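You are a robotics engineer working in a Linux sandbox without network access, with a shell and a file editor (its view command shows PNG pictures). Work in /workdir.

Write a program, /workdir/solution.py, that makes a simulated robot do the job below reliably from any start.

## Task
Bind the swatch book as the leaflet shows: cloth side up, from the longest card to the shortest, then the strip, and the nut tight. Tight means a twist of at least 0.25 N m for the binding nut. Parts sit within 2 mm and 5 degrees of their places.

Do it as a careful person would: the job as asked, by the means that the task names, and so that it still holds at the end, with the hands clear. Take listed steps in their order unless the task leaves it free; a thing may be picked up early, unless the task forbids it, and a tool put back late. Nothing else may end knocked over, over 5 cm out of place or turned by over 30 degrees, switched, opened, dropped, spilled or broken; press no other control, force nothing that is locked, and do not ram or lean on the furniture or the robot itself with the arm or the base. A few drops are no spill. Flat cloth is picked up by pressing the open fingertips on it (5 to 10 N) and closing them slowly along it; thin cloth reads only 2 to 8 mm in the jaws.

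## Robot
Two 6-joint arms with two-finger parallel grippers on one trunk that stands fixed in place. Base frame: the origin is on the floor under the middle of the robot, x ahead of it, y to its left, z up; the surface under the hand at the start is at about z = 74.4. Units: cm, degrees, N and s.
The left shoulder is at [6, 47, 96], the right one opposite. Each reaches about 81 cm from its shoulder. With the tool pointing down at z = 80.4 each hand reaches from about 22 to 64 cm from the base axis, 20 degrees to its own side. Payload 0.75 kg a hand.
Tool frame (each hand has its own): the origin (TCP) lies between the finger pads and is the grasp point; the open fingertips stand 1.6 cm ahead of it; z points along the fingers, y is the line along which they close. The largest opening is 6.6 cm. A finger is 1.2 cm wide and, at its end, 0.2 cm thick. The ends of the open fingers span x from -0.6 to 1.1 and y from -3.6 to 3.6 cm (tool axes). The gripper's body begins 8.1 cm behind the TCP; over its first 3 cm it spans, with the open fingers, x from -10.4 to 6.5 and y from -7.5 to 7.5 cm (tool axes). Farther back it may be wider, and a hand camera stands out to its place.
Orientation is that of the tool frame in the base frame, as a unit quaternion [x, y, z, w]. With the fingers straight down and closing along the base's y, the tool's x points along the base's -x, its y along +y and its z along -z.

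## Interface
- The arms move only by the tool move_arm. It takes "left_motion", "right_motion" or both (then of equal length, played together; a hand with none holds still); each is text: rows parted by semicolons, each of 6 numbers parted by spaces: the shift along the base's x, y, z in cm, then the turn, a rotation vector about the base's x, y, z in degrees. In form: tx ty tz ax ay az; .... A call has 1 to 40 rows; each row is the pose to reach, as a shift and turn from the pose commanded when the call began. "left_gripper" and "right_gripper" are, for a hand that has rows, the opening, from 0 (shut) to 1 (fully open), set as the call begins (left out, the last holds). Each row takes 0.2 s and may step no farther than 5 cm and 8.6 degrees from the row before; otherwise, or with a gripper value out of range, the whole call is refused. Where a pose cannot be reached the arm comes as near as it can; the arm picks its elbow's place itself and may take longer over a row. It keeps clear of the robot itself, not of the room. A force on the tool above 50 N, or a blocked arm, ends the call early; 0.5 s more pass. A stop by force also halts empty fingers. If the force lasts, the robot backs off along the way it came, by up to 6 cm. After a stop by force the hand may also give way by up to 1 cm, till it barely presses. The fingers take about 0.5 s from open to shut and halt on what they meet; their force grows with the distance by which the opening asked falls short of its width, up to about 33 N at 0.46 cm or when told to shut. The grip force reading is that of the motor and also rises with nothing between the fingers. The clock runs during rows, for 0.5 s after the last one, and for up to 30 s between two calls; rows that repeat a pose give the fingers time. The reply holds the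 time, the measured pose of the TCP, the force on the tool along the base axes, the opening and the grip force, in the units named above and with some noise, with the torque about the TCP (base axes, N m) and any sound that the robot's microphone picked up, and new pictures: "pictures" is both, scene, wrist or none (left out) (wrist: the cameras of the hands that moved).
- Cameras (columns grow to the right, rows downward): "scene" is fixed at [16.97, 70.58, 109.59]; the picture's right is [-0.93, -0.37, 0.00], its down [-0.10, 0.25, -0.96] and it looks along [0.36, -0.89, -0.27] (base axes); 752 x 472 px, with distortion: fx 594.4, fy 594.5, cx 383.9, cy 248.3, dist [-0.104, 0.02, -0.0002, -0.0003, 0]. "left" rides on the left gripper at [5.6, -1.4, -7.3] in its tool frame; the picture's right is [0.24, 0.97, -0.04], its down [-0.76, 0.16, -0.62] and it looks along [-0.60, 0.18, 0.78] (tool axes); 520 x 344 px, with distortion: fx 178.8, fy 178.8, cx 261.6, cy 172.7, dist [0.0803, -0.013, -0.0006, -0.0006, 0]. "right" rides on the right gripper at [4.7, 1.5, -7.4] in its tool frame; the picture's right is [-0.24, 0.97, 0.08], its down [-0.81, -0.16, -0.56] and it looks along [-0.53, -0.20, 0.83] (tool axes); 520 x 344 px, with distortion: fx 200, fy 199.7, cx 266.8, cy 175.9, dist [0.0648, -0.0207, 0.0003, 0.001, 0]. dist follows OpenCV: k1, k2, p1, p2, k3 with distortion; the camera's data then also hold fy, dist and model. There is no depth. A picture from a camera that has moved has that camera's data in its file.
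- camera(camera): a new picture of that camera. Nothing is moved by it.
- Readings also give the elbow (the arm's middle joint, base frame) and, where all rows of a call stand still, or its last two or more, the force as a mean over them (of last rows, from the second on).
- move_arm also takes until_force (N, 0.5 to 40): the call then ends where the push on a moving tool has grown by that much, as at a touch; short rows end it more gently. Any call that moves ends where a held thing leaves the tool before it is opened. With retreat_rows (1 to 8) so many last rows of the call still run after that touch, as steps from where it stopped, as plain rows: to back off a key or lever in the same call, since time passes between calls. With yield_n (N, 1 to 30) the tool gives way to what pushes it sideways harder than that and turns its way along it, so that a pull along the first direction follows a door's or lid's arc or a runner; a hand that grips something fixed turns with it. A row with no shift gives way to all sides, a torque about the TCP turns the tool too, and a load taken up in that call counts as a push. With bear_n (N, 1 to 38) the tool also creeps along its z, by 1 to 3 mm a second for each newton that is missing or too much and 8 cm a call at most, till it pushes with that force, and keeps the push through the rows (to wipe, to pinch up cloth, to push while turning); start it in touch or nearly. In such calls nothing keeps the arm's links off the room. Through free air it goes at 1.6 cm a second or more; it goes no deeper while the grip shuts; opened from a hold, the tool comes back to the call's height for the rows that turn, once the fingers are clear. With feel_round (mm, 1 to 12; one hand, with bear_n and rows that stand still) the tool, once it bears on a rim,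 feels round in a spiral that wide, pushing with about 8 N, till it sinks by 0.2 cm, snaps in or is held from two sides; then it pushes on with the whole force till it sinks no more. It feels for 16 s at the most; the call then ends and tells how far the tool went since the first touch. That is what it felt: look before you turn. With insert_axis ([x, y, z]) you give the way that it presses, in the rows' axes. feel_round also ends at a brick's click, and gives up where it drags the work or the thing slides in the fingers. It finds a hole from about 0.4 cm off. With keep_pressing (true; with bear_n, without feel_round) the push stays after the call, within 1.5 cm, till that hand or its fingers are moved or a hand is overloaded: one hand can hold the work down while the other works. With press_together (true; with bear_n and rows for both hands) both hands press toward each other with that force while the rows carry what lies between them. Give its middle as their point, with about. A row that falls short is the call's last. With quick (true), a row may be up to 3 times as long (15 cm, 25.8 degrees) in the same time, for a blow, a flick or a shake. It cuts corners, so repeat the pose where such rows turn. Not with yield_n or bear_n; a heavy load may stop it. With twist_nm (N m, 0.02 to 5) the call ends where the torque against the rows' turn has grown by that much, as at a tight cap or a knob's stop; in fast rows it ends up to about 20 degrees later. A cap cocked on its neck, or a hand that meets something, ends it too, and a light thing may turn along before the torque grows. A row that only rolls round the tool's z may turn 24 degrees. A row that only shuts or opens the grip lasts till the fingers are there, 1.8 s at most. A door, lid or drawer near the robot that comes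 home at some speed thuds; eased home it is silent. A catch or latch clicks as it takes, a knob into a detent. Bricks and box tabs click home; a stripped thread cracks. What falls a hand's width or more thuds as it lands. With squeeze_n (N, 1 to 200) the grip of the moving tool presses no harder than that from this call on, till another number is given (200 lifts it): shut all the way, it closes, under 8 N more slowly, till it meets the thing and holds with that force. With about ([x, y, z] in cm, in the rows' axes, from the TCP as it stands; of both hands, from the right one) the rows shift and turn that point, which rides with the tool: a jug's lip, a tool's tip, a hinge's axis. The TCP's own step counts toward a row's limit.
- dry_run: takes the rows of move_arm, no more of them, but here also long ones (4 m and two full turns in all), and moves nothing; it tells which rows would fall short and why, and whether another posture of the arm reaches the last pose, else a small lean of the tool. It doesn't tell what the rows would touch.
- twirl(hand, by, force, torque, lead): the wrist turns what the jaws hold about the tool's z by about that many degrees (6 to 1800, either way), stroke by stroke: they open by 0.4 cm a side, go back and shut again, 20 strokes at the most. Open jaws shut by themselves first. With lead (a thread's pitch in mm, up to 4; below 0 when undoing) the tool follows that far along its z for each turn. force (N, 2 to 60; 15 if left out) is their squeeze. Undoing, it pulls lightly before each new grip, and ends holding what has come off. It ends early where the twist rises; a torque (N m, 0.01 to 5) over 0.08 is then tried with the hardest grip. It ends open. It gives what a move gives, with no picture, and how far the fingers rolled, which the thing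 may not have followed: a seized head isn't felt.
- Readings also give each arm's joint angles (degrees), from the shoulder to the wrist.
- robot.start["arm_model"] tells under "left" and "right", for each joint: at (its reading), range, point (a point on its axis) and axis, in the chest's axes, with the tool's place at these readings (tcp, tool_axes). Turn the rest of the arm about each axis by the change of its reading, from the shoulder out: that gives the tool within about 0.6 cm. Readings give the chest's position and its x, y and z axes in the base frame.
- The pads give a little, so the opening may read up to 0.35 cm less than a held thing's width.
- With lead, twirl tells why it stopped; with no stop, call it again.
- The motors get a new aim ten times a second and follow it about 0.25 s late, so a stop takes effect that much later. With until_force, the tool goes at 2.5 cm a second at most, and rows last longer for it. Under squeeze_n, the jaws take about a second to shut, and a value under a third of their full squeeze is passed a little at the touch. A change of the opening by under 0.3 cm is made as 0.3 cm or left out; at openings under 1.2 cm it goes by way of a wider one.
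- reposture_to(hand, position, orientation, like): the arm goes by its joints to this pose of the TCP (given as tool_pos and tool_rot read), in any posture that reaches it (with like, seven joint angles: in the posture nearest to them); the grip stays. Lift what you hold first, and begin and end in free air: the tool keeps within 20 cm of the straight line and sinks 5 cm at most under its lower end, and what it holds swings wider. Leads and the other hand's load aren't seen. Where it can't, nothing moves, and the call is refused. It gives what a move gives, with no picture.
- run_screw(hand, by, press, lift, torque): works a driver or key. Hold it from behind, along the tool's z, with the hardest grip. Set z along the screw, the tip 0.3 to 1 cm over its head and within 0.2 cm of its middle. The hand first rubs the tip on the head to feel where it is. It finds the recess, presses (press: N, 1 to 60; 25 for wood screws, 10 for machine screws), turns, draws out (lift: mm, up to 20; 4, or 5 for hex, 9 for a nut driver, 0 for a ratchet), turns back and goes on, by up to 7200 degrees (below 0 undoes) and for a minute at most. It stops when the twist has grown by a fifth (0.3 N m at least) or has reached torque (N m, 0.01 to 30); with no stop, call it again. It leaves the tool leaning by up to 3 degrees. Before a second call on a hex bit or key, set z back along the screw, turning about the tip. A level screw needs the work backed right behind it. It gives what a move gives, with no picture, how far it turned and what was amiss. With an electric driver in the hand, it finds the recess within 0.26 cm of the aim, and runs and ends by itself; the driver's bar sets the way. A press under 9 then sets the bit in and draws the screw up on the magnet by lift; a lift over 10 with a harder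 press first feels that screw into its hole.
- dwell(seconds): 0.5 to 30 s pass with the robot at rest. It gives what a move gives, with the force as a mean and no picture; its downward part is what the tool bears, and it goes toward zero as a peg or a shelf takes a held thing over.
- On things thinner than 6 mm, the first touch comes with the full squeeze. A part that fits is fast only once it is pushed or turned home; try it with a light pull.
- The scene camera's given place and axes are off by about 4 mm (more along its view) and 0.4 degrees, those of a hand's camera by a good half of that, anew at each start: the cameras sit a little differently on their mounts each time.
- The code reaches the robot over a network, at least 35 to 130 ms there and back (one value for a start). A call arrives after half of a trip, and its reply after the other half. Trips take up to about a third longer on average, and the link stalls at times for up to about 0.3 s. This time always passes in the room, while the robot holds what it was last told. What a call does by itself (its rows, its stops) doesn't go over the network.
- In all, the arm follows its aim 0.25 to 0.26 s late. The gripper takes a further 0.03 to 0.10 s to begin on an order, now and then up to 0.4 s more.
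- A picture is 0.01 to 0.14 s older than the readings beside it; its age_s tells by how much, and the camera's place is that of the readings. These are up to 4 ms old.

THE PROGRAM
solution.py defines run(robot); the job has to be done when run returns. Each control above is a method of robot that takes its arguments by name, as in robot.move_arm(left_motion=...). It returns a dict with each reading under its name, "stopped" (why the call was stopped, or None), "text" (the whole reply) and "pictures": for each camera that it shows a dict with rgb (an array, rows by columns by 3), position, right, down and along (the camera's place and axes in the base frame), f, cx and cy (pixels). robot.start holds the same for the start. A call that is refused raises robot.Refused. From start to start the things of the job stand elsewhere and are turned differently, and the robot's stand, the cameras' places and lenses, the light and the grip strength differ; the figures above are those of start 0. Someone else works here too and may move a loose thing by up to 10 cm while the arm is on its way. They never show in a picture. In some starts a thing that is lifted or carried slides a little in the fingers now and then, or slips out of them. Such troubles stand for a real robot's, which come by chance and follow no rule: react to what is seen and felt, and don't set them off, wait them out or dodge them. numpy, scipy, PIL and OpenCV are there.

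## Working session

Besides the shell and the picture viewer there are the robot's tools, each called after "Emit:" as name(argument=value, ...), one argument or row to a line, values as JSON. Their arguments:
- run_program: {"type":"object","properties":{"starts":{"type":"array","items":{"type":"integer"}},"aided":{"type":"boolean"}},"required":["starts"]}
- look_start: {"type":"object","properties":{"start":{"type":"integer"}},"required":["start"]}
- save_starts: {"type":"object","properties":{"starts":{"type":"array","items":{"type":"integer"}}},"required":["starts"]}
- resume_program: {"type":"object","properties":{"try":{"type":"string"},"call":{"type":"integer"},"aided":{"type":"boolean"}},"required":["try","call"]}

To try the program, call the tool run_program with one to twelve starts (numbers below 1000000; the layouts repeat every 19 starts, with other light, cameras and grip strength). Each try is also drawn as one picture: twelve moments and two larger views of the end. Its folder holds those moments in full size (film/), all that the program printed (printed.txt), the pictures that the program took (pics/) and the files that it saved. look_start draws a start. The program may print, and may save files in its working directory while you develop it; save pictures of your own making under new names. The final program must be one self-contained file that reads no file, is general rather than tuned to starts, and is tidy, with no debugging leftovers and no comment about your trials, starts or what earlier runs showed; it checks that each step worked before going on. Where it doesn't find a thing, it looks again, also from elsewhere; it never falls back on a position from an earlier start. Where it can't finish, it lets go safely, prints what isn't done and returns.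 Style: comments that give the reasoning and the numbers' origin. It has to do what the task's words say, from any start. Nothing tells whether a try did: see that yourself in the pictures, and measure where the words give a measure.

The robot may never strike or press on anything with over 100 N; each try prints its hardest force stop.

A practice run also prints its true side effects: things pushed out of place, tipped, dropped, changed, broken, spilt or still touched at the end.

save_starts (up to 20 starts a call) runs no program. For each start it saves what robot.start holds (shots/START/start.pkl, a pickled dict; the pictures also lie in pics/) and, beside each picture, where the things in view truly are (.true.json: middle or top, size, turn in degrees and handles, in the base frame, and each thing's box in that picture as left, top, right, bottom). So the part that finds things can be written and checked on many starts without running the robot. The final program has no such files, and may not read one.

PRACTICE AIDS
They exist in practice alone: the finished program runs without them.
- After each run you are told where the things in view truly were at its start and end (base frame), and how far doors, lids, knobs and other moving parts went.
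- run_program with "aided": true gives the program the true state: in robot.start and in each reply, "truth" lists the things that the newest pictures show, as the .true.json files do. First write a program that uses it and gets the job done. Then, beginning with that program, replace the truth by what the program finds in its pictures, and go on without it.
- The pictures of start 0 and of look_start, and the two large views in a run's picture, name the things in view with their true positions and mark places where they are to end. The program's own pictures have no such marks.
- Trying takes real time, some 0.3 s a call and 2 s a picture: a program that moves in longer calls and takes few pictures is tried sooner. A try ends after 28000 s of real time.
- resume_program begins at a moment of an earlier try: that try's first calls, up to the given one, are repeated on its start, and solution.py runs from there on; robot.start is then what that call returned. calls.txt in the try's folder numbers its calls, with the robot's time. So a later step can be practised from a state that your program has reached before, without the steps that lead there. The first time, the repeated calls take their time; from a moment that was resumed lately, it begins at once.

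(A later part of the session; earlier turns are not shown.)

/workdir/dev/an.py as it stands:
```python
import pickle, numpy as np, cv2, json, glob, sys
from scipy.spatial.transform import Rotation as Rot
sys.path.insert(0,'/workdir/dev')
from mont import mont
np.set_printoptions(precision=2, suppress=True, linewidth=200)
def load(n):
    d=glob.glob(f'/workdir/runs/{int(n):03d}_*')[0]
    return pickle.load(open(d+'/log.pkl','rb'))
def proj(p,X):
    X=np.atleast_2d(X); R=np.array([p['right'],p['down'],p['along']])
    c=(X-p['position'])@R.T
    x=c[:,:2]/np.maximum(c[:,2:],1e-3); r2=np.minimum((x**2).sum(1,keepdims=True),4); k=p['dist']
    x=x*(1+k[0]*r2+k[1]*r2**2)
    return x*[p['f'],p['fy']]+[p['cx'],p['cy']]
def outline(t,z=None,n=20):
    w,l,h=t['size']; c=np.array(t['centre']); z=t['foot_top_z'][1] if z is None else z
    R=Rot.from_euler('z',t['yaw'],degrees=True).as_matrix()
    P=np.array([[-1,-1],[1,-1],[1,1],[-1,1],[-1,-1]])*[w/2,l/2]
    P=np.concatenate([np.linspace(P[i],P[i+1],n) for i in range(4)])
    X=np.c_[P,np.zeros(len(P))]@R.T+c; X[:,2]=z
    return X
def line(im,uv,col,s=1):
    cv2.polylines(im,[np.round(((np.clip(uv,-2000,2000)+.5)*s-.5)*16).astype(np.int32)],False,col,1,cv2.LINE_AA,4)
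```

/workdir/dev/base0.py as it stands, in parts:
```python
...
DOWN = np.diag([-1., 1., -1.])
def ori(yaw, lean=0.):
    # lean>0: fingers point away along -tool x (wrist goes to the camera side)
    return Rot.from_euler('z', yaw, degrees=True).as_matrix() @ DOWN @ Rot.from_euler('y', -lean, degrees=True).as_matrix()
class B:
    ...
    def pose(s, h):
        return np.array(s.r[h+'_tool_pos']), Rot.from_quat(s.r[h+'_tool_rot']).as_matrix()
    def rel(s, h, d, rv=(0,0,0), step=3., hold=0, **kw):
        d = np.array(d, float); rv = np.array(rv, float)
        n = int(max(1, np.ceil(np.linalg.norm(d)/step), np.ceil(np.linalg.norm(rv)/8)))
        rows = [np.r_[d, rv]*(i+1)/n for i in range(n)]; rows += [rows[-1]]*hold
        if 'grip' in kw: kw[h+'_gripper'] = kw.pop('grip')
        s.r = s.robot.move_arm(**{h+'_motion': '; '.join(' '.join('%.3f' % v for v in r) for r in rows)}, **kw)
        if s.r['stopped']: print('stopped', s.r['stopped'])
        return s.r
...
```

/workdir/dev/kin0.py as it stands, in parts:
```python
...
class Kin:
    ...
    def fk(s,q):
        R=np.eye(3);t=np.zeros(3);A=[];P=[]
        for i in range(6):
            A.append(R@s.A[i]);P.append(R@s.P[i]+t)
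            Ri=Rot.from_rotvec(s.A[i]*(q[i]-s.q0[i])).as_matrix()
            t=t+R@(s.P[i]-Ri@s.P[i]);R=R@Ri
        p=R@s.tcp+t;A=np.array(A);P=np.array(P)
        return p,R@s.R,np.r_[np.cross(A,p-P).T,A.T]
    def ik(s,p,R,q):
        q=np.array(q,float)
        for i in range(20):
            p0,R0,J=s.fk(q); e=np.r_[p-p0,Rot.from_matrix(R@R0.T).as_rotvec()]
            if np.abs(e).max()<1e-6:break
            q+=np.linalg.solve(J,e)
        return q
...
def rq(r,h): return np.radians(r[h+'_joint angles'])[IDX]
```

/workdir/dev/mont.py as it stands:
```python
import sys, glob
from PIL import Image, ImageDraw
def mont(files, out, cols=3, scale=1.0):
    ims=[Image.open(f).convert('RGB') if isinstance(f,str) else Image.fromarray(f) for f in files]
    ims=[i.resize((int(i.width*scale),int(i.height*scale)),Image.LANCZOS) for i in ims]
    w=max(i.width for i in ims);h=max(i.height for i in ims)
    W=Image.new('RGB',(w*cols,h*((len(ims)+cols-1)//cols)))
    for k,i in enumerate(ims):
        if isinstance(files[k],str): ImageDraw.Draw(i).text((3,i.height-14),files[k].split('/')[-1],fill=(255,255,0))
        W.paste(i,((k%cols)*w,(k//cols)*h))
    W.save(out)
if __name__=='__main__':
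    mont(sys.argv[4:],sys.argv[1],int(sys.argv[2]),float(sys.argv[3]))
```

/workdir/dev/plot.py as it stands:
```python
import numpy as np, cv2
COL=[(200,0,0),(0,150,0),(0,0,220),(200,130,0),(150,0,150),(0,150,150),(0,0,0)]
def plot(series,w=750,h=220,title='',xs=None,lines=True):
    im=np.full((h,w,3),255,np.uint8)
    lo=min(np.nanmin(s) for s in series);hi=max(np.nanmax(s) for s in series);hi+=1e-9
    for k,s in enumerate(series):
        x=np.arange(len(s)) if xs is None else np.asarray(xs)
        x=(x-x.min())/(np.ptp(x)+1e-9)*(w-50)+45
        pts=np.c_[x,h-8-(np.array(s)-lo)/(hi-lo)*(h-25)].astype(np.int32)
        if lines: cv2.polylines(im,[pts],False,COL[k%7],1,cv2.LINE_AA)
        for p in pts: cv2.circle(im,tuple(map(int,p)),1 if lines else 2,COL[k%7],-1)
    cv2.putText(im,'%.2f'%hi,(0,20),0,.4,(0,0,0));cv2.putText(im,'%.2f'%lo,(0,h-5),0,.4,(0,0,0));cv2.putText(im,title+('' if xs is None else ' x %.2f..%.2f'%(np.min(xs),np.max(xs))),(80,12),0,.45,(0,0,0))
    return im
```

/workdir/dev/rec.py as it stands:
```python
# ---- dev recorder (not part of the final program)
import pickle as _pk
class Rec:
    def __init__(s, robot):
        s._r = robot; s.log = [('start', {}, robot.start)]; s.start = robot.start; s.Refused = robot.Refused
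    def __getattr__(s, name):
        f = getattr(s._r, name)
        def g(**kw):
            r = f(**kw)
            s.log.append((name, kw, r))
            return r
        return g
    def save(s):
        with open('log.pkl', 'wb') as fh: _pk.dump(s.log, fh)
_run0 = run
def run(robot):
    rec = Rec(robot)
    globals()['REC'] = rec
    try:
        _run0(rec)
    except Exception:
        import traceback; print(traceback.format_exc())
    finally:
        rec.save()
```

```bash
cd /workdir && cat > dev/e4.py <<'EOF'
def run(robot):
    b = B(robot); rng=np.random.default_rng(int(robot.start['left_tool_pos'][0]*100))
    park={'left':[22,35,100],'right':[22,-35,100]}
    for h in park:
        b.r=robot.reposture_to(hand=h,position=park[h],orientation=[0,1,0,0]); print(b.r['clock'],b.r[h+'_tool_pos'])
    for h,sg in (('right',-1),('left',1)):
        K=Kin(robot.start,h); pc,Rc=np.array(park[h],float),DOWN; yw=0
        n=0
        while n<45:
            p=np.array([rng.uniform(25,56),sg*rng.uniform(-8,32),rng.uniform(85,95)]); yaw=np.clip(yw+rng.uniform(-70,70),-110,110); lean=rng.choice([0,0,20,35])
            R=ori(yaw,lean); w=p-20*R[:,2]-[6,47*sg,96]
            if not 25<np.linalg.norm(w)<59: continue
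            if np.linalg.norm(w)<52: R=ori(yaw,0)
            if np.linalg.norm(p-20*R[:,2]-[6,47*sg,96])>59: continue
            n+=1; yw=yaw
            b.rel(h,p-pc,Rot.from_matrix(R@Rc.T).as_rotvec(degrees=True),hold=1); pc,Rc=p,R
            qc=K.ik(pc,Rc,rq(b.r,h)); s=rng.choice([-1,1],6)*np.radians([1,2.4,2.4,1,1,1.2])
            for dq in (s,-s*1.2):
                qc=qc+dq; p,R,_=K.fk(qc)
                b.rel(h,p-pc,Rot.from_matrix(R@Rc.T).as_rotvec(degrees=True),step=1,hold=1); pc,Rc=p,R
        b.r=robot.reposture_to(hand=h,position=[38,0,86],orientation=[0,1,0,0]); pc,Rc=np.array([38,0,86.]),DOWN
        qc=K.ik(pc,Rc,rq(b.r,h))
        for s in (1,-1,1,-1):
            for i in range(25):
                qc=qc+s*np.radians([.08,-.14,.14,.08,.08,.08]); p,R,_=K.fk(qc)
                b.rel(h,p-pc,Rot.from_matrix(R@Rc.T).as_rotvec(degrees=True)); pc,Rc=p,R
        b.r=robot.reposture_to(hand=h,position=park[h],orientation=[0,1,0,0])
EOF
sed -i "s/'%.3f'/'%.4f'/" dev/base0.py
cat dev/base0.py dev/kin0.py dev/e4.py dev/rec.py > solution.py
```

```text
(no output)
```

Emit:
run_program(
  starts=[0,7,3],
  aided=true,
)

```text
start 0: the program ran to its end; ended at 612 s after 476 calls; force stops 0; side effects: none; picture: runs/005_start0/film.png
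truly, at the start (base frame, cm): swatch book back middle [48.1, -1.4, 76.6], turned -94.0 degrees; green satin swatch middle [55.0, -11.3, 76.3], turned -87.0 degrees; cream cotton swatch middle [43.7, 16.6, 76.3], turned 85.0 degrees; red satin swatch middle [57.8, -19.5, 76.3], turned 102.0 degrees; grey wool swatch middle [43.6, -19.8, 76.3], turned -87.0 degrees; purple lining swatch middle [58.8, 16.5, 76.3], turned -73.0 degrees; black crepe swatch middle [41.1, -11.3, 76.3], turned 97.0 degrees; binding strip middle [55.3, 7.7, 76.5], turned -88.0 degrees; binding nut middle [45.9, -27.9, 75.1], turned -15.0 degrees; card rest middle [50.6, -15.6, 75.3], turned -87.0 degrees; card rest middle [50.0, 11.9, 75.3], turned -88.0 degrees; orange tray middle [56.3, -37.5, 75.7], turned -29.0 degrees
truly, at the end (base frame, cm): swatch book back middle [48.1, -1.4, 76.6], turned -94.0 degrees; green satin swatch middle [55.0, -11.3, 76.3], turned -87.0 degrees; cream cotton swatch middle [43.7, 16.6, 76.3], turned 85.0 degrees; red satin swatch middle [57.8, -19.5, 76.3], turned 102.0 degrees; grey wool swatch middle [43.6, -19.8, 76.3], turned -87.0 degrees; purple lining swatch middle [58.8, 16.5, 76.3], turned -73.0 degrees; black crepe swatch middle [41.1, -11.3, 76.3], turned 97.0 degrees; binding strip middle [55.3, 7.7, 76.5], turned -88.0 degrees; binding nut middle [45.9, -27.9, 75.1], turned -15.0 degrees; nozzle slider middle [39.9, 43.7, 75.8], turned -78.0 degrees; chalk jar middle [48.2, 48.1, 76.9], turned -133.0 degrees; jar lid middle [52.8, 33.7, 75.6], turned -106.0 degrees; puffer bulb middle [53.6, 43.9, 77.4], turned -92.0 degrees; hem marker foot middle [43.9, 60.2, 77.0], turned -88.0 degrees; orange tray middle [56.3, -37.5, 75.7], turned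 -29.0 degrees; card rest middle [50.6, -15.6, 75.3], turned -87.0 degrees
2.0 [21.85, 34.91, 99.76]
3.7 [21.93, -34.88, 99.77]

start 7: the program ran to its end; ended at 647 s after 476 calls; force stops 0; side effects: none; picture: runs/005_start7/film.png
truly, at the start (base frame, cm): swatch book back middle [48.2, -7.9, 75.6], turned -88.0 degrees; green satin swatch middle [55.9, 17.0, 75.2], turned -79.0 degrees; cream cotton swatch middle [44.5, -23.2, 75.2], turned -89.0 degrees; red satin swatch middle [58.8, 8.1, 75.2], turned -84.0 degrees; grey wool swatch middle [44.3, 6.3, 75.2], turned -90.0 degrees; purple lining swatch middle [59.5, -22.2, 75.2], turned 101.0 degrees; black crepe swatch middle [41.6, 15.4, 75.2], turned 94.0 degrees; binding strip middle [56.7, -31.8, 75.5], turned -87.0 degrees; binding nut middle [32.3, -0.2, 74.2], turned -177.0 degrees; card rest middle [51.1, -27.3, 74.3], turned -87.0 degrees; card rest middle [51.6, 12.1, 74.3], turned -84.0 degrees; jar lid middle [50.8, 25.6, 74.7], turned -69.0 degrees; nozzle slider middle [39.0, 38.1, 74.9], turned -34.0 degrees
truly, at the end (base frame, cm): swatch book back middle [48.2, -7.9, 75.6], turned -88.0 degrees; green satin swatch middle [55.9, 17.0, 75.2], turned -79.0 degrees; cream cotton swatch middle [44.5, -23.2, 75.2], turned -89.0 degrees; red satin swatch middle [58.8, 8.1, 75.2], turned -84.0 degrees; grey wool swatch middle [44.3, 6.3, 75.2], turned -90.0 degrees; purple lining swatch middle [59.5, -22.2, 75.2], turned 101.0 degrees; black crepe swatch middle [41.6, 15.4, 75.2], turned 94.0 degrees; binding strip middle [56.7, -31.8, 75.5], turned -87.0 degrees; binding nut middle [32.3, -0.2, 74.2], turned -177.0 degrees; nozzle slider middle [39.0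, 38.1, 74.9], turned -34.0 degrees; chalk jar middle [50.5, 34.5, 76.0], turned -119.0 degrees; jar lid middle [50.8, 25.6, 74.7], turned -69.0 degrees; card rest middle [51.1, -27.3, 74.3], turned -87.0 degrees; orange tray middle [48.6, -49.3, 74.8], turned -90.0 degrees; hem marker foot middle [50.8, 51.2, 76.1], turned -90.0 degrees; puffer bulb middle [60.6, 30.9, 76.4], turned -31.0 degrees
1.9 [21.89, 34.89, 99.79]
3.8 [21.98, -34.92, 99.83]

start 3: the program ran to its end; ended at 600 s after 476 calls; force stops 0; side effects: none; picture: runs/005_start3/film.png
truly, at the start (base frame, cm): swatch book back middle [51.6, 4.0, 75.2], turned -92.0 degrees; green satin swatch middle [57.8, 23.4, 74.8], turned -114.0 degrees; cream cotton swatch middle [40.3, -10.6, 74.8], turned 79.0 degrees; red satin swatch middle [58.0, 14.0, 74.8], turned -112.0 degrees; grey wool swatch middle [43.3, 17.5, 74.8], turned 88.0 degrees; purple lining swatch middle [56.4, -11.9, 74.8], turned -90.0 degrees; black crepe swatch middle [43.5, 26.6, 74.8], turned 84.0 degrees; binding strip middle [50.2, -20.7, 75.0], turned 81.0 degrees; binding nut middle [36.6, -18.5, 75.4], turned 123.0 degrees; card rest middle [46.5, -15.5, 73.8], turned -96.0 degrees; card rest middle [51.9, 20.2, 73.8], turned -104.0 degrees; jar lid middle [57.0, 36.4, 74.2], turned -57.0 degrees; chalk jar middle [54.5, 44.1, 75.4], turned -90.0 degrees; nozzle slider middle [46.5, 49.6, 74.3], turned -134.0 degrees; orange tray middle [37.8, -38.9, 74.3], turned -95.0 degrees; puffer bulb middle [65.8, 45.8, 75.8], turned -50.0 degrees
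truly, at the end (base frame, cm): swatch book back middle [51.6, 4.0, 75.2], turned -92.0 degrees; green satin swatch middle [57.8, 23.4, 74.8], turned -114.0 degrees; cream cotton swatch middle [40.3, -10.6, 74.8], turned 79.0 degrees; red satin swatch middle [58.0, 14.0, 74.8], turned -112.0 degrees; grey wool swatch middle [43.3, 17.5, 74.8], turned 88.0 degrees; purple lining swatch middle [56.4, -11.9, 74.8], turned -90.0 degrees; black crepe swatch middle [43.5, 26.6, 74.8], turned 84.0 degrees; binding strip middle [50.2, -20.7, 75.0], turned 81.0 degrees; binding nut middle [36.6, -18.5, 75.4], turned 123.0 degrees; orange tray middle [37.8, -38.9, 74.3], turned -95.0 degrees; tension nut middle [33.0, -49.4, 73.8], turned -134.0 degrees; nozzle slider middle [46.5, 49.6, 74.3], turned -134.0 degrees; card rest middle [46.5, -15.5, 73.8], turned -96.0 degrees; chalk jar middle [54.5, 44.1, 75.4], turned -90.0 degrees; card rest middle [51.9, 20.2, 73.8], turned -104.0 degrees; jar lid middle [57.0, 36.4, 74.2], turned -57.0 degrees
1.6 [22.02, 35.04, 99.73]
3.6 [21.87, -34.88, 99.71]
```

```bash
cd /workdir/dev && cat > a5.py <<'EOF'
from an import *; from kin0 import *; from plot import *
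def fuse(K,r,h):
    q=rq(r,h); p,R=pose(r,h); p0,R0,J=K.fk(q)
    e=np.r_[p-p0,Rot.from_matrix(R@R0.T).as_rotvec()]
    W=np.r_[[1/.01]*3,[1/6e-4]*3]
    return q+np.linalg.lstsq(np.r_[J*W[:,None],np.eye(6)/5e-4],np.r_[e*W,np.zeros(6)],rcond=None)[0], e
ims=[]
for st in (0,7,3):
  L=pickle.load(open(f'/workdir/runs/005_start{st}/log.pkl','rb'))
  for h in ('right','left'):
    K=Kin(L[0][2],h); Q=[];QC=[];E=[];JZ=[];NR=[]
    for n,kw,r in L[1:]:
        if h+'_motion' in kw:
            d=np.array(kw[h+'_motion'].split(';')[-1].split(),float); pc=pc+d[:3];Rc=Rot.from_rotvec(d[3:],degrees=True).as_matrix()@Rc
        elif n=='reposture_to' and kw['hand']==h: pc=np.array(kw['position'],float);Rc=Rot.from_quat(kw['orientation']).as_matrix()
        else: continue
        q,e=fuse(K,r,h);E.append(e); QC.append(K.ik(pc,Rc,q)); Q.append(q); JZ.append(K.fk(q)[2][2])
    Q=np.degrees(Q);QC=np.degrees(QC);JZ=np.array(JZ)
    print(st,h,'fk resid',np.std(E,0)[:3],np.mean(E,0)[:3])
    e=QC-Q; s=np.sign(np.diff(Q,axis=0,prepend=Q[:1])); mv=np.abs(np.diff(Q,axis=0,prepend=Q[:1]))
    for j in range(6):
        out=[]
        for idx in (np.arange(1,136,3),np.arange(3,136,3),np.arange(137,237)):
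            idx=idx[(mv[idx,j]>.05)&(np.abs(e[idx]).max(1)<3)]
            A=np.c_[np.ones(len(idx)),s[idx,j]]; c=np.linalg.lstsq(A,e[idx,j],rcond=None)[0]
            out.append('%6.2f %5.2f sd %.2f'%(*c,np.std(e[idx,j]-A@c)))
        print('  ',j,' | '.join(out))
        if st==0 and h=='right':
            idx=np.arange(137,237); ims.append(plot([e[idx,j]],xs=Q[idx,j],w=500,title=f'e vs q{j}'));ims.append(plot([Q[idx,j],QC[idx,j]],w=500))
            idx=np.r_[np.arange(3,136,3),np.arange(2,136,3)]; idx=idx[np.abs(e[idx]).max(1)<3]; ims.append(plot([e[idx,j]],xs=JZ[idx,j] if j in(1,2,3,4) else Q[idx,j],w=500,lines=False))
cv2.imwrite('/workdir/v/a.png',np.vstack([np.hstack(ims[3*i:3*i+3]) for i in range(6)])[...,::-1])
EOF
python3 a5.py
```

```text
0 right fk resid [0.03 0.02 0.03] [0.01 0.   0.02]
   0   0.00  0.20 sd 0.22 |   0.03  0.30 sd 0.11 |   0.02  0.30 sd 0.06
   1  -0.95  0.53 sd 0.46 |  -1.05  0.71 sd 0.23 |  -1.58  0.68 sd 0.19
   2  -0.79  0.40 sd 0.48 |  -0.72  0.43 sd 0.39 |  -0.26  0.06 sd 0.29
   3  -0.03  0.03 sd 0.21 |  -0.05  0.15 sd 0.16 |  -0.02  0.05 sd 0.12
   4   0.17  0.11 sd 0.28 |   0.13  0.08 sd 0.29 |  -0.16 -0.12 sd 0.25
   5  -0.04  0.31 sd 0.28 |   0.01  0.29 sd 0.18 |  -0.00  0.28 sd 0.14
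0 left fk resid [0.03 0.02 0.03] [ 0.01 -0.    0.01]
   0  -0.03  0.20 sd 0.22 |  -0.02  0.32 sd 0.11 |   0.08  0.31 sd 0.06
   1  -0.90  0.56 sd 0.39 |  -1.16  0.72 sd 0.35 |  -1.51  0.66 sd 0.28
   2  -0.78  0.50 sd 0.49 |  -0.50  0.31 sd 0.35 |  -0.30  0.00 sd 0.36
   3  -0.01 -0.02 sd 0.13 |  -0.02  0.07 sd 0.13 |  -0.10  0.11 sd 0.13
   4   0.19  0.11 sd 0.33 |   0.05  0.08 sd 0.27 |  -0.19 -0.09 sd 0.36
   5  -0.04  0.37 sd 0.22 |  -0.08  0.28 sd 0.19 |   0.09  0.21 sd 0.13
7 right fk resid [0.03 0.02 0.03] [ 0.01  0.01 -0.01]
   0  -0.03  0.25 sd 0.11 |  -0.01  0.34 sd 0.08 |   0.03  0.35 sd 0.06
   1  -0.98  0.54 sd 0.34 |  -1.11  0.70 sd 0.27 |  -1.45  0.58 sd 0.32
   2  -0.64  0.52 sd 0.31 |  -0.57  0.40 sd 0.19 |  -0.37  0.05 sd 0.26
   3   0.03 -0.03 sd 0.15 |  -0.00  0.12 sd 0.17 |  -0.00  0.08 sd 0.13
   4   0.05  0.07 sd 0.20 |   0.06  0.09 sd 0.17 |  -0.06 -0.07 sd 0.30
   5  -0.01  0.37 sd 0.15 |   0.04  0.23 sd 0.16 |   0.02  0.18 sd 0.10
7 left fk resid [0.03 0.02 0.03] [-0.01  0.01 -0.02]
   0  -0.04  0.15 sd 0.14 |  -0.02  0.28 sd 0.09 |   0.03  0.28 sd 0.04
   1  -1.05  0.60 sd 0.30 |  -1.16  0.76 sd 0.25 |  -1.58  0.68 sd 0.15
   2  -0.56  0.45 sd 0.30 |  -0.52  0.43 sd 0.22 |  -0.19 -0.04 sd 0.26
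   3  -0.08  0.10 sd 0.19 |  -0.07  0.04 sd 0.17 |  -0.05  0.08 sd 0.11
   4  -0.04  0.17 sd 0.23 |  -0.05  0.14 sd 0.18 |  -0.20 -0.13 sd 0.26
   5  -0.03  0.24 sd 0.17 |  -0.05  0.23 sd 0.15 |   0.03  0.20 sd 0.19
3 right fk resid [0.02 0.02 0.03] [-0.01 -0.01 -0.  ]
   0  -0.01  0.23 sd 0.16 |  -0.02  0.36 sd 0.13 |   0.04  0.35 sd 0.07
   1  -1.06  0.57 sd 0.40 |  -1.17  0.70 sd 0.33 |  -1.54  0.72 sd 0.14
   2  -0.55  0.48 sd 0.34 |  -0.46  0.37 sd 0.32 |  -0.28  0.00 sd 0.25
   3  -0.02 -0.02 sd 0.14 |  -0.02  0.08 sd 0.13 |   0.02  0.04 sd 0.11
   4   0.03  0.08 sd 0.24 |   0.03  0.11 sd 0.22 |  -0.26 -0.08 sd 0.24
   5  -0.09  0.40 sd 0.23 |  -0.02  0.35 sd 0.22 |   0.03  0.36 sd 0.12
3 left fk resid [0.03 0.02 0.03] [-0.01 -0.01  0.01]
   0   0.07  0.13 sd 0.18 |   0.04  0.26 sd 0.13 |   0.04  0.26 sd 0.07
   1  -1.06  0.52 sd 0.42 |  -1.20  0.65 sd 0.31 |  -1.42  0.59 sd 0.14
   2  -0.54  0.37 sd 0.53 |  -0.44  0.38 sd 0.29 |  -0.50 -0.11 sd 0.28
   3  -0.02 -0.02 sd 0.18 |  -0.03  0.11 sd 0.13 |  -0.06  0.05 sd 0.11
   4  -0.05  0.08 sd 0.33 |  -0.08  0.02 sd 0.21 |   0.01 -0.15 sd 0.35
   5   0.07  0.31 sd 0.21 |   0.05  0.20 sd 0.21 |   0.05  0.21 sd 0.18
```

View /workdir/v/a.png

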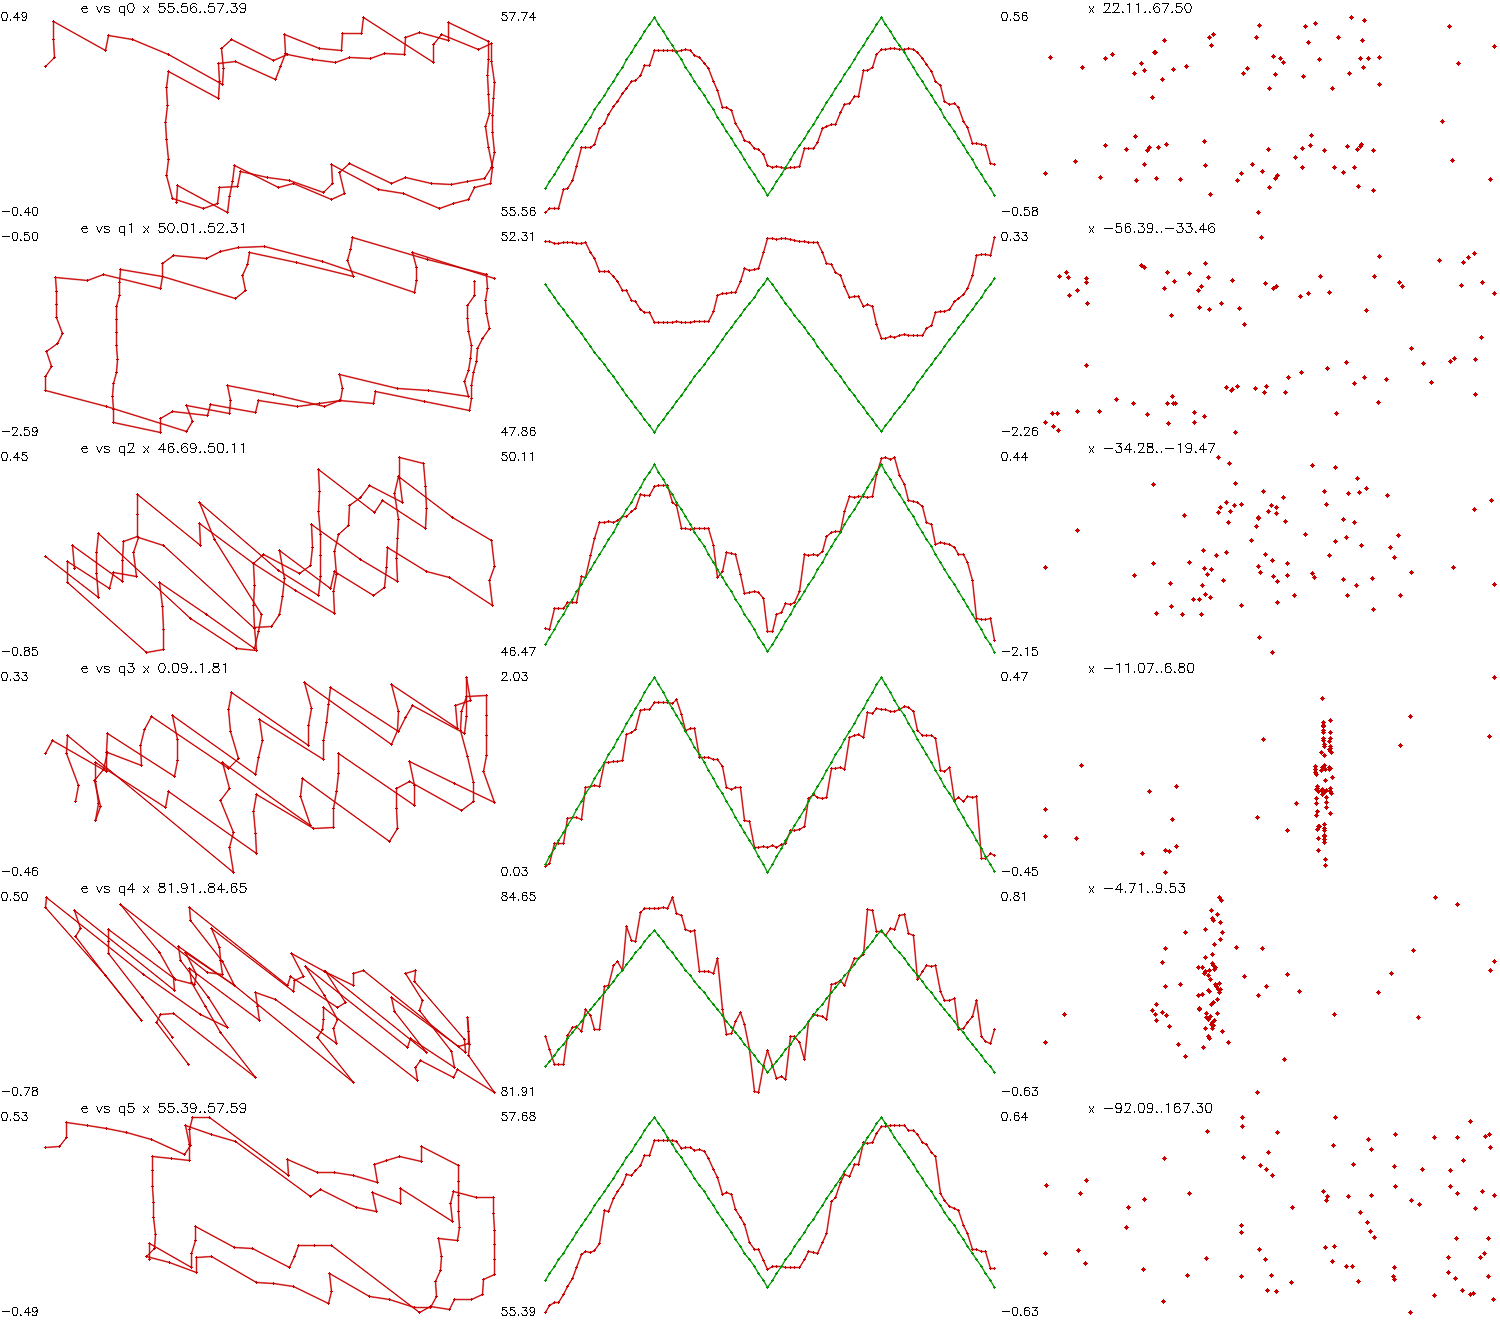

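```bash
cd /workdir/dev && cat > a5b.py <<'EOF'
from an import *; from kin0 import *
L=pickle.load(open(f'/workdir/runs/005_start0/log.pkl','rb'));h='right'
K=Kin(L[0][2],h);k=0
for n,kw,r in L[1:]:
    if h+'_motion' in kw:
        d=np.array(kw[h+'_motion'].split(';')[-1].split(),float); pc=pc+d[:3];Rc=Rot.from_rotvec(d[3:],degrees=True).as_matrix()@Rc
    elif n=='reposture_to' and kw['hand']==h: pc=np.array(kw['position'],float);Rc=Rot.from_quat(kw['orientation']).as_matrix()
    else: continue
    k+=1
    if 137<=k<180:
        p,R=pose(r,h); print(k,p-pc,Rot.from_matrix(R@Rc.T).as_rotvec(degrees=True),np.degrees(rq(r,h)),np.degrees(K.ik(pc,Rc,rq(r,h))))
EOF
python3 a5b.py
```

```text
137 [-0.17 -0.55 -1.08] [-1.37  1.15  0.23] [55.6 52.2 47.1  0.1 82.6 55.3] [55.74 51.36 46.47  0.03 82.18 55.68]
138 [-0.04 -0.54 -1.13] [-1.35  0.92  0.13] [55.6 52.2 46.9  0.1 82.7 55.4] [55.82 51.22 46.61  0.11 82.26 55.76]
139 [ 0.1  -0.45 -1.18] [-1.22  0.81  0.14] [55.6 52.2 46.9  0.1 82.5 55.5] [55.9  51.08 46.75  0.19 82.34 55.84]
140 [ 0.11 -0.48 -1.41] [-1.19  0.93  0.04] [55.6 52.2 47.3  0.3 82.3 55.5] [55.98 50.94 46.89  0.27 82.42 55.92]
141 [ 0.23 -0.49 -1.48] [-1.17  0.82  0.05] [55.6 52.2 47.3  0.3 82.3 55.5] [56.06 50.8  47.03  0.35 82.5  56.  ]
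142 [ 0.18 -0.39 -1.55] [-1.15  0.71  0.17] [55.8 52.2 47.3  0.3 82.3 55.6] [56.14 50.66 47.17  0.43 82.58 56.08]
143 [ 0.11 -0.5  -1.68] [-1.47  1.06  0.07] [55.8 52.2 47.4  0.6 82.7 55.7] [56.22 50.52 47.31  0.51 82.66 56.16]
144 [ 0.14 -0.47 -1.73] [-1.56  1.06  0.08] [55.9 52.2 47.4  0.6 82.8 55.8] [56.3  50.38 47.45  0.59 82.74 56.24]
145 [ 0.14 -0.41 -1.79] [-1.54  0.95  0.09] [56.1 52.2 47.4  0.6 82.8 55.9] [56.38 50.24 47.59  0.67 82.82 56.32]
146 [-0.02 -0.46 -2.09] [-1.74  0.96  0.22] [56.3 52.2 47.9  0.6 82.8 56.1] [56.46 50.1  47.73  0.75 82.9  56.4 ]
147 [-0.04 -0.48 -2.16] [-1.83  1.3   0.12] [56.3 52.2 47.9  0.9 83.1 56.1] [56.54 49.96 47.87  0.83 82.98 56.48]
148 [ 0.02 -0.58 -2.23] [-1.92  1.31  0.13] [56.3 52.  48.3  0.9 83.  56.1] [56.62 49.82 48.01  0.91 83.06 56.56]
149 [ 0.09 -0.59 -2.31] [-1.89  1.2   0.14] [56.3 51.8 48.6  0.9 82.8 56.1] [56.7  49.68 48.15  0.99 83.14 56.64]
150 [ 0.04 -0.56 -2.23] [-1.87  1.09  0.27] [56.5 51.5 48.9  0.9 82.8 56.2] [56.78 49.54 48.29  1.07 83.22 56.72]
151 [-0.07 -0.66 -2.3 ] [-2.31  1.44 -0.06] [56.5 51.5 48.9  1.2 83.4 56.6] [56.86 49.4  48.43  1.15 83.3  56.8 ]
152 [-0.04 -0.63 -2.36] [-2.28  1.33  0.06] [56.6 51.5 48.9  1.2 83.4 56.6] [56.94 49.26 48.57  1.23 83.38 56.88]
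153 [-0.03 -0.64 -2.31] [-2.37  1.34 -0.04] [56.8 51.4 48.9  1.2 83.7 56.7] [57.02 49.12 48.71  1.31 83.46 56.96]
154 [ 0.04 -0.62 -2.28] [-2.34  1.23 -0.03] [56.8 51.3 48.9  1.2 83.7 56.8] [57.1  48.98 48.85  1.39 83.54 57.04]
155 [ 0.12 -0.54 -2.19] [-2.08  1.   -0.02] [56.9 51.1 49.   1.2 83.6 56.9] [57.18 48.84 48.99  1.47 83.62 57.12]
156 [-0.   -0.64 -2.23] [-2.4   1.47 -0.12] [56.9 51.1 49.   1.4 84.2 57. ] [57.26 48.7  49.13  1.55 83.7  57.2 ]
157 [ 0.09 -0.53 -2.12] [-2.14  1.13  0.  ] [57.  50.9 49.1  1.5 84.  57. ] [57.34 48.56 49.27  1.63 83.78 57.28]
158 [ 0.21 -0.53 -2.19] [-2.12  1.13  0.01] [57.  50.9 49.2  1.5 84.  57.1] [57.42 48.42 49.41  1.71 83.86 57.36]
159 [ 0.09 -0.67 -2.21] [-2.32  1.37 -0.09] [57.1 50.7 49.4  1.7 84.4 57.1] [57.5  48.28 49.55  1.79 83.94 57.44]
160 [ 0.12 -0.59 -2.2 ] [-2.29  1.26 -0.08] [57.2 50.6 49.4  1.7 84.5 57.2] [57.58 48.14 49.69  1.87 84.02 57.52]
161 [ 0.25 -0.59 -2.27] [-2.26  1.15 -0.07] [57.2 50.6 49.4  1.7 84.5 57.2] [57.66 48.   49.83  1.95 84.1  57.6 ]
162 [ 0.2  -0.53 -2.2 ] [-2.12  1.04 -0.06] [57.4 50.4 49.6  1.8 84.5 57.4] [57.74 47.86 49.97  2.03 84.18 57.68]
163 [ 0.07 -0.54 -2.13] [-2.15  1.15 -0.07] [57.4 50.4 49.6  1.8 84.5 57.4] [57.66 48.   49.83  1.95 84.1  57.6 ]
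164 [-0.06 -0.55 -2.06] [-2.18  1.26 -0.08] [57.4 50.4 49.6  1.8 84.5 57.4] [57.58 48.14 49.69  1.87 84.02 57.52]
165 [-0.18 -0.54 -2.  ] [-2.2   1.37 -0.09] [57.4 50.4 49.6  1.8 84.5 57.4] [57.5  48.28 49.55  1.79 83.94 57.44]
166 [-0.25 -0.46 -1.79] [-2.12  1.36 -0.1 ] [57.4 50.4 49.3  1.8 84.7 57.4] [57.42 48.42 49.41  1.71 83.86 57.36]
167 [-0.32 -0.38 -1.7 ] [-1.92  1.47 -0.12] [57.4 50.4 49.2  1.8 84.4 57.4] [57.34 48.56 49.27  1.63 83.78 57.28]
168 [-0.3  -0.23 -1.42] [-1.6   1.24 -0.02] [57.4 50.4 48.8  1.6 84.4 57.3] [57.26 48.7  49.13  1.55 83.7  57.2 ]
169 [-0.36 -0.2  -1.36] [-1.63  1.   -0.03] [57.4 50.4 48.8  1.5 84.2 57.3] [57.18 48.84 48.99  1.47 83.62 57.12]
170 [-0.47 -0.18 -1.3 ] [-1.54  1.11 -0.04] [57.4 50.4 48.8  1.5 84.2 57.3] [57.1  48.98 48.85  1.39 83.54 57.04]
171 [-0.56 -0.23 -1.24] [-1.56  1.22 -0.05] [57.3 50.4 48.8  1.5 84.2 57.3] [57.02 49.12 48.71  1.31 83.46 56.96]
172 [-0.46 -0.12 -1.19] [-1.36  0.87 -0.06] [57.3 50.4 48.8  1.2 83.6 57.3] [56.94 49.26 48.57  1.23 83.38 56.88]
173 [-0.54 -0.15 -1.13] [-1.39  0.98 -0.07] [57.2 50.4 48.8  1.2 83.6 57.3] [56.86 49.4  48.43  1.15 83.3  56.8 ]
174 [-0.6  -0.16 -1.06] [-1.41  1.09 -0.08] [57.2 50.4 48.8  1.2 83.6 57.2] [56.78 49.54 48.29  1.07 83.22 56.72]
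175 [-0.54 -0.15 -1.06] [-1.32  1.08 -0.09] [57.  50.6 48.5  1.2 83.6 57.1] [56.7  49.68 48.15  0.99 83.14 56.64]
176 [-0.53 -0.1  -1.05] [-1.35  1.19 -0.1 ] [56.9 51.  47.9  1.2 83.8 57. ] [56.62 49.82 48.01  0.91 83.06 56.56]
177 [-0.36 -0.05 -1.1 ] [-0.92  0.96 -0.12] [56.7 51.  48.   1.1 83.1 56.8] [56.54 49.96 47.87  0.83 82.98 56.48]
178 [-0.47 -0.13 -1.21] [-1.05  0.84 -0.13] [56.7 51.  48.3  0.9 82.7 56.8] [56.46 50.1  47.73  0.75 82.9  56.4 ]
179 [-0.55 -0.16 -1.14] [-1.08  0.95 -0.14] [56.7 51.1 48.3  0.9 82.7 56.8] [56.38 50.24 47.59  0.67 82.82 56.32]
```

```bash
cd /workdir
cat > dev/e5.py <<'EOF'
def run(robot):
    b = B(robot); rng=np.random.default_rng(int(robot.start['left_tool_pos'][0]*100))
    cmd={}
    for h,sg in (('right',-1),('left',1)):
        b.r=robot.reposture_to(hand=h,position=[28,30*sg,98],orientation=[0,1,0,0]); cmd[h]=(np.array([28,30.*sg,98]),DOWN)
    def to(h,p,R,**kw):
        pc,Rc=cmd[h]; p=np.array(p,float)
        b.rel(h,p-pc,Rot.from_matrix(R@Rc.T).as_rotvec(degrees=True),hold=1,**kw); cmd[h]=(p,R)
    for h,sg in (('right',-1),('left',1)):
        for x,y,z,yaw in [(28,30,98,0),(42,32,98,0),(52,24,96,0),(44,14,96,-30),(36,2,94,0),(28,12,98,30)]:
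            to(h,[x,y*sg,z],ori(yaw*sg),grip=0,pictures='wrist')
        n=0;yw=0
        while n<16:
            p=np.array([rng.uniform(30,52),sg*rng.uniform(-5,25),rng.uniform(85,91)]); yaw=np.clip(yw+rng.uniform(-90,70),-190,60); lean=rng.choice([0,0,20,-20])
            R=ori(yaw*sg,lean); w=p-20*R[:,2]-[6,47*sg,96]
            if not 25<np.linalg.norm(w)<59: continue
            q=p-R[:,0]*3
            if q[0]<33: continue
            n+=1; yw=yaw
            to(h,p,R,grip=1,pictures='wrist')
        to(h,[36,sg*4,86],ori(-60*sg)); to(h,[36,sg*4,85],ori(0))
        for i in range(8):
            to(h,[36,sg*4,85]+rng.uniform(-1.5,1.5,3),ori(rng.uniform(-3,3)),pictures='wrist')
        to(h,[24,35*sg,98],ori(0))
EOF
cat dev/base0.py dev/kin0.py dev/e5.py dev/rec.py > solution.py
```

```text
(no output)
```

Emit:
run_program(
  starts=[19,22,26,32],
  aided=true,
)

```text
start 19: the program ran to its end; ended at 125 s after 68 calls; force stops 0; side effects: none; picture: runs/006_start19/film.png
truly, at the start (base frame, cm): swatch book back middle [48.1, -1.4, 76.6], turned -94.0 degrees; green satin swatch middle [55.0, -11.3, 76.3], turned -87.0 degrees; cream cotton swatch middle [43.7, 16.6, 76.3], turned 85.0 degrees; red satin swatch middle [57.8, -19.5, 76.3], turned 102.0 degrees; grey wool swatch middle [43.6, -19.8, 76.3], turned -87.0 degrees; purple lining swatch middle [58.8, 16.5, 76.3], turned -73.0 degrees; black crepe swatch middle [41.1, -11.3, 76.3], turned 97.0 degrees; binding strip middle [55.3, 7.7, 76.5], turned -88.0 degrees; binding nut middle [45.9, -27.9, 75.1], turned -15.0 degrees; card rest middle [50.0, 11.9, 75.3], turned -88.0 degrees; card rest middle [50.6, -15.6, 75.3], turned -87.0 degrees; orange tray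 middle [56.3, -37.5, 75.7], turned -29.0 degrees; jar lid middle [52.8, 33.7, 75.6], turned -106.0 degrees
truly, at the end (base frame, cm): swatch book back middle [48.1, -1.4, 76.6], turned -94.0 degrees; green satin swatch middle [55.0, -11.3, 76.3], turned -87.0 degrees; cream cotton swatch middle [43.7, 16.6, 76.3], turned 85.0 degrees; red satin swatch middle [57.8, -19.5, 76.3], turned 102.0 degrees; grey wool swatch middle [43.6, -19.8, 76.3], turned -87.0 degrees; purple lining swatch middle [58.8, 16.5, 76.3], turned -73.0 degrees; black crepe swatch middle [41.1, -11.3, 76.3], turned 97.0 degrees; binding strip middle [55.3, 7.7, 76.5], turned -88.0 degrees; binding nut middle [45.9, -27.9, 75.1], turned -15.0 degrees; nozzle slider middle [39.9, 43.7, 75.8], turned -78.0 degrees; chalk jar middle [48.2, 48.1, 76.9], turned -133.0 degrees; jar lid middle [52.8, 33.7, 75.6], turned -106.0 degrees; puffer bulb middle [53.6, 43.9, 77.4], turned -92.0 degrees; hem marker foot middle [43.9, 60.2, 77.0], turned -88.0 degrees; orange tray middle [56.3, -37.5, 75.7], turned -29.0 degrees; card rest middle [50.6, -15.6, 75.3], turned -87.0 degrees

start 22: the program ran to its end; ended at 119 s after 68 calls; force stops 0; side effects: none; picture: runs/006_start22/film.png
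truly, at the start (base frame, cm): swatch book back middle [51.6, 4.0, 75.2], turned -92.0 degrees; green satin swatch middle [57.8, 23.4, 74.8], turned -114.0 degrees; cream cotton swatch middle [40.3, -10.6, 74.8], turned 79.0 degrees; red satin swatch middle [58.0, 14.0, 74.8], turned -112.0 degrees; grey wool swatch middle [43.3, 17.5, 74.8], turned 88.0 degrees; purple lining swatch middle [56.4, -11.9, 74.8], turned -90.0 degrees; black crepe swatch middle [43.5, 26.6, 74.8], turned 84.0 degrees; binding strip middle [50.2, -20.7, 75.0], turned 81.0 degrees; binding nut middle [36.6, -18.5, 75.4], turned 123.0 degrees; card rest middle [51.9, 20.2, 73.8], turned -104.0 degrees; card rest middle [46.5, -15.5, 73.8], turned -96.0 degrees; jar lid middle [57.0, 36.4, 74.2], turned -57.0 degrees; chalk jar middle [54.5, 44.1, 75.4], turned -90.0 degrees; nozzle slider middle [46.5, 49.6, 74.3], turned -134.0 degrees
truly, at the end (base frame, cm): swatch book back middle [51.6, 4.0, 75.2], turned -92.0 degrees; green satin swatch middle [57.8, 23.4, 74.8], turned -114.0 degrees; cream cotton swatch middle [40.3, -10.6, 74.8], turned 79.0 degrees; red satin swatch middle [58.0, 14.0, 74.8], turned -112.0 degrees; grey wool swatch middle [43.3, 17.5, 74.8], turned 88.0 degrees; purple lining swatch middle [56.4, -11.9, 74.8], turned -90.0 degrees; black crepe swatch middle [43.5, 26.6, 74.8], turned 84.0 degrees; binding strip middle [50.2, -20.7, 75.0], turned 81.0 degrees; binding nut middle [36.6, -18.5, 75.4], turned 123.0 degrees; orange tray middle [37.8, -38.9, 74.3], turned -95.0 degrees; tension nut middle [33.0, -49.4, 73.8], turned -134.0 degrees; nozzle slider middle [46.5, 49.6, 74.3], turned -134.0 degrees; card rest middle [46.5, -15.5, 73.8], turned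 -96.0 degrees; chalk jar middle [54.5, 44.1, 75.4], turned -90.0 degrees; card rest middle [51.9, 20.2, 73.8], turned -104.0 degrees; jar lid middle [57.0, 36.4, 74.2], turned -57.0 degrees

start 26: the program ran to its end; ended at 129 s after 68 calls; force stops 0; side effects: none; picture: runs/006_start26/film.png
truly, at the start (base frame, cm): swatch book back middle [48.2, -7.9, 75.6], turned -88.0 degrees; green satin swatch middle [55.9, 17.0, 75.2], turned -79.0 degrees; cream cotton swatch middle [44.5, -23.2, 75.2], turned -89.0 degrees; red satin swatch middle [58.8, 8.1, 75.2], turned -84.0 degrees; grey wool swatch middle [44.3, 6.3, 75.2], turned -90.0 degrees; purple lining swatch middle [59.5, -22.2, 75.2], turned 101.0 degrees; black crepe swatch middle [41.6, 15.4, 75.2], turned 94.0 degrees; binding strip middle [56.7, -31.8, 75.5], turned -87.0 degrees; binding nut middle [32.3, -0.2, 74.2], turned -177.0 degrees; card rest middle [51.1, -27.3, 74.3], turned -87.0 degrees; card rest middle [51.6, 12.1, 74.3], turned -84.0 degrees; jar lid middle [50.8, 25.6, 74.7], turned -69.0 degrees; chalk jar middle [50.5, 34.5, 76.0], turned -119.0 degrees; nozzle slider middle [39.0, 38.1, 74.9], turned -34.0 degrees; orange tray middle [48.6, -49.3, 74.8], turned -90.0 degrees; puffer bulb middle [60.6, 30.9, 76.4], turned -31.0 degrees
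truly, at the end (base frame, cm): swatch book back middle [48.2, -7.9, 75.6], turned -88.0 degrees; green satin swatch middle [55.9, 17.0, 75.2], turned -79.0 degrees; cream cotton swatch middle [44.5, -23.2, 75.2], turned -89.0 degrees; red satin swatch middle [58.8, 8.1, 75.2], turned -84.0 degrees; grey wool swatch middle [44.3, 6.3, 75.2], turned -90.0 degrees; purple lining swatch middle [59.5, -22.2, 75.2], turned 101.0 degrees; black crepe swatch middle [41.6, 15.4, 75.2], turned 94.0 degrees; binding strip middle [56.7, -31.8, 75.5], turned -87.0 degrees; binding nut middle [32.3, -0.2, 74.2], turned -177.0 degrees; nozzle slider middle [39.0, 38.1, 74.9], turned -34.0 degrees; chalk jar middle [50.5, 34.5, 76.0], turned -119.0 degrees; jar lid middle [50.8, 25.6, 74.7], turned -69.0 degrees; card rest middle [51.1, -27.3, 74.3], turned -87.0 degrees; orange tray middle [48.6, -49.3, 74.8], turned -90.0 degrees; hem marker foot middle [50.8, 51.2, 76.1], turned -90.0 degrees; puffer bulb middle [60.6, 30.9, 76.4], turned -31.0 degrees

start 32: the program ran to its end; ended at 123 s after 68 calls; force stops 0; side effects: none; picture: runs/006_start32/film.png
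truly, at the start (base frame, cm): swatch book back middle [41.9, -0.2, 76.6], turned 111.0 degrees; green satin swatch middle [53.2, 24.8, 76.3], turned 84.0 degrees; cream cotton swatch middle [43.5, -16.0, 76.3], turned 126.0 degrees; red satin swatch middle [55.2, 14.5, 76.3], turned 85.0 degrees; grey wool swatch middle [39.0, 15.9, 76.3], turned 92.0 degrees; purple lining swatch middle [57.3, -7.5, 76.3], turned 116.0 degrees; black crepe swatch middle [36.8, 25.4, 76.3], turned 102.0 degrees; binding strip middle [59.2, -17.6, 76.6], turned -147.0 degrees; binding nut middle [31.4, -16.5, 75.3], turned -176.0 degrees; card rest middle [47.5, 19.8, 75.4], turned -94.0 degrees; card rest middle [51.7, -16.4, 75.4], turned -60.0 degrees; nozzle slider middle [34.7, 41.4, 76.0], turned -84.0 degrees; jar lid middle [46.9, 44.7, 75.9], turned -44.0 degrees; puffer bulb middle [53.0, 47.8, 77.5], turned -109.0 degrees; chalk jar middle [42.5, 50.4, 77.1], turned -54.0 degrees; orange tray middle [43.0, -40.1, 75.9], turned -92.0 degrees
truly, at the end (base frame, cm): swatch book back middle [41.9, -0.2, 76.6], turned 111.0 degrees; green satin swatch middle [53.2, 24.8, 76.3], turned 84.0 degrees; cream cotton swatch middle [43.5, -16.0, 76.3], turned 126.0 degrees; red satin swatch middle [55.2, 14.5, 76.3], turned 85.0 degrees; grey wool swatch middle [39.0, 15.9, 76.3], turned 92.0 degrees; purple lining swatch middle [57.3, -7.5, 76.3], turned 116.0 degrees; black crepe swatch middle [36.8, 25.4, 76.3], turned 102.0 degrees; binding strip middle [59.2, -17.6, 76.6], turned -147.0 degrees; binding nut middle [31.4, -16.5, 75.3], turned -176.0 degrees; nozzle slider middle [34.7, 41.4, 76.0], turned -84.0 degrees; orange tray middle [43.0, -40.1, 75.9], turned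 -92.0 degrees; chalk jar middle [42.5, 50.4, 77.1], turned -54.0 degrees; jar lid middle [46.9, 44.7, 75.9], turned -44.0 degrees; card rest middle [47.5, 19.8, 75.4], turned -94.0 degrees; puffer bulb middle [53.0, 47.8, 77.5], turned -109.0 degrees; hem marker foot middle [40.6, 61.7, 77.2], turned -30.0 degrees
```

```bash
cd /workdir && python3 -c "
import sys; sys.path.insert(0,'dev')
from an import *
ims=[]
for st in (22,26):
  L=pickle.load(open(f'runs/006_start{st}/log.pkl','rb'))
  for h in (['right'] if st==22 else ['left']):
    ims+=[r['pictures'][h]['rgb'] for n,kw,r in L[1:] if h in r.get('pictures',{})][:6]
mont(ims,'v/a.png',3)
"
```

```text
(no output)
```

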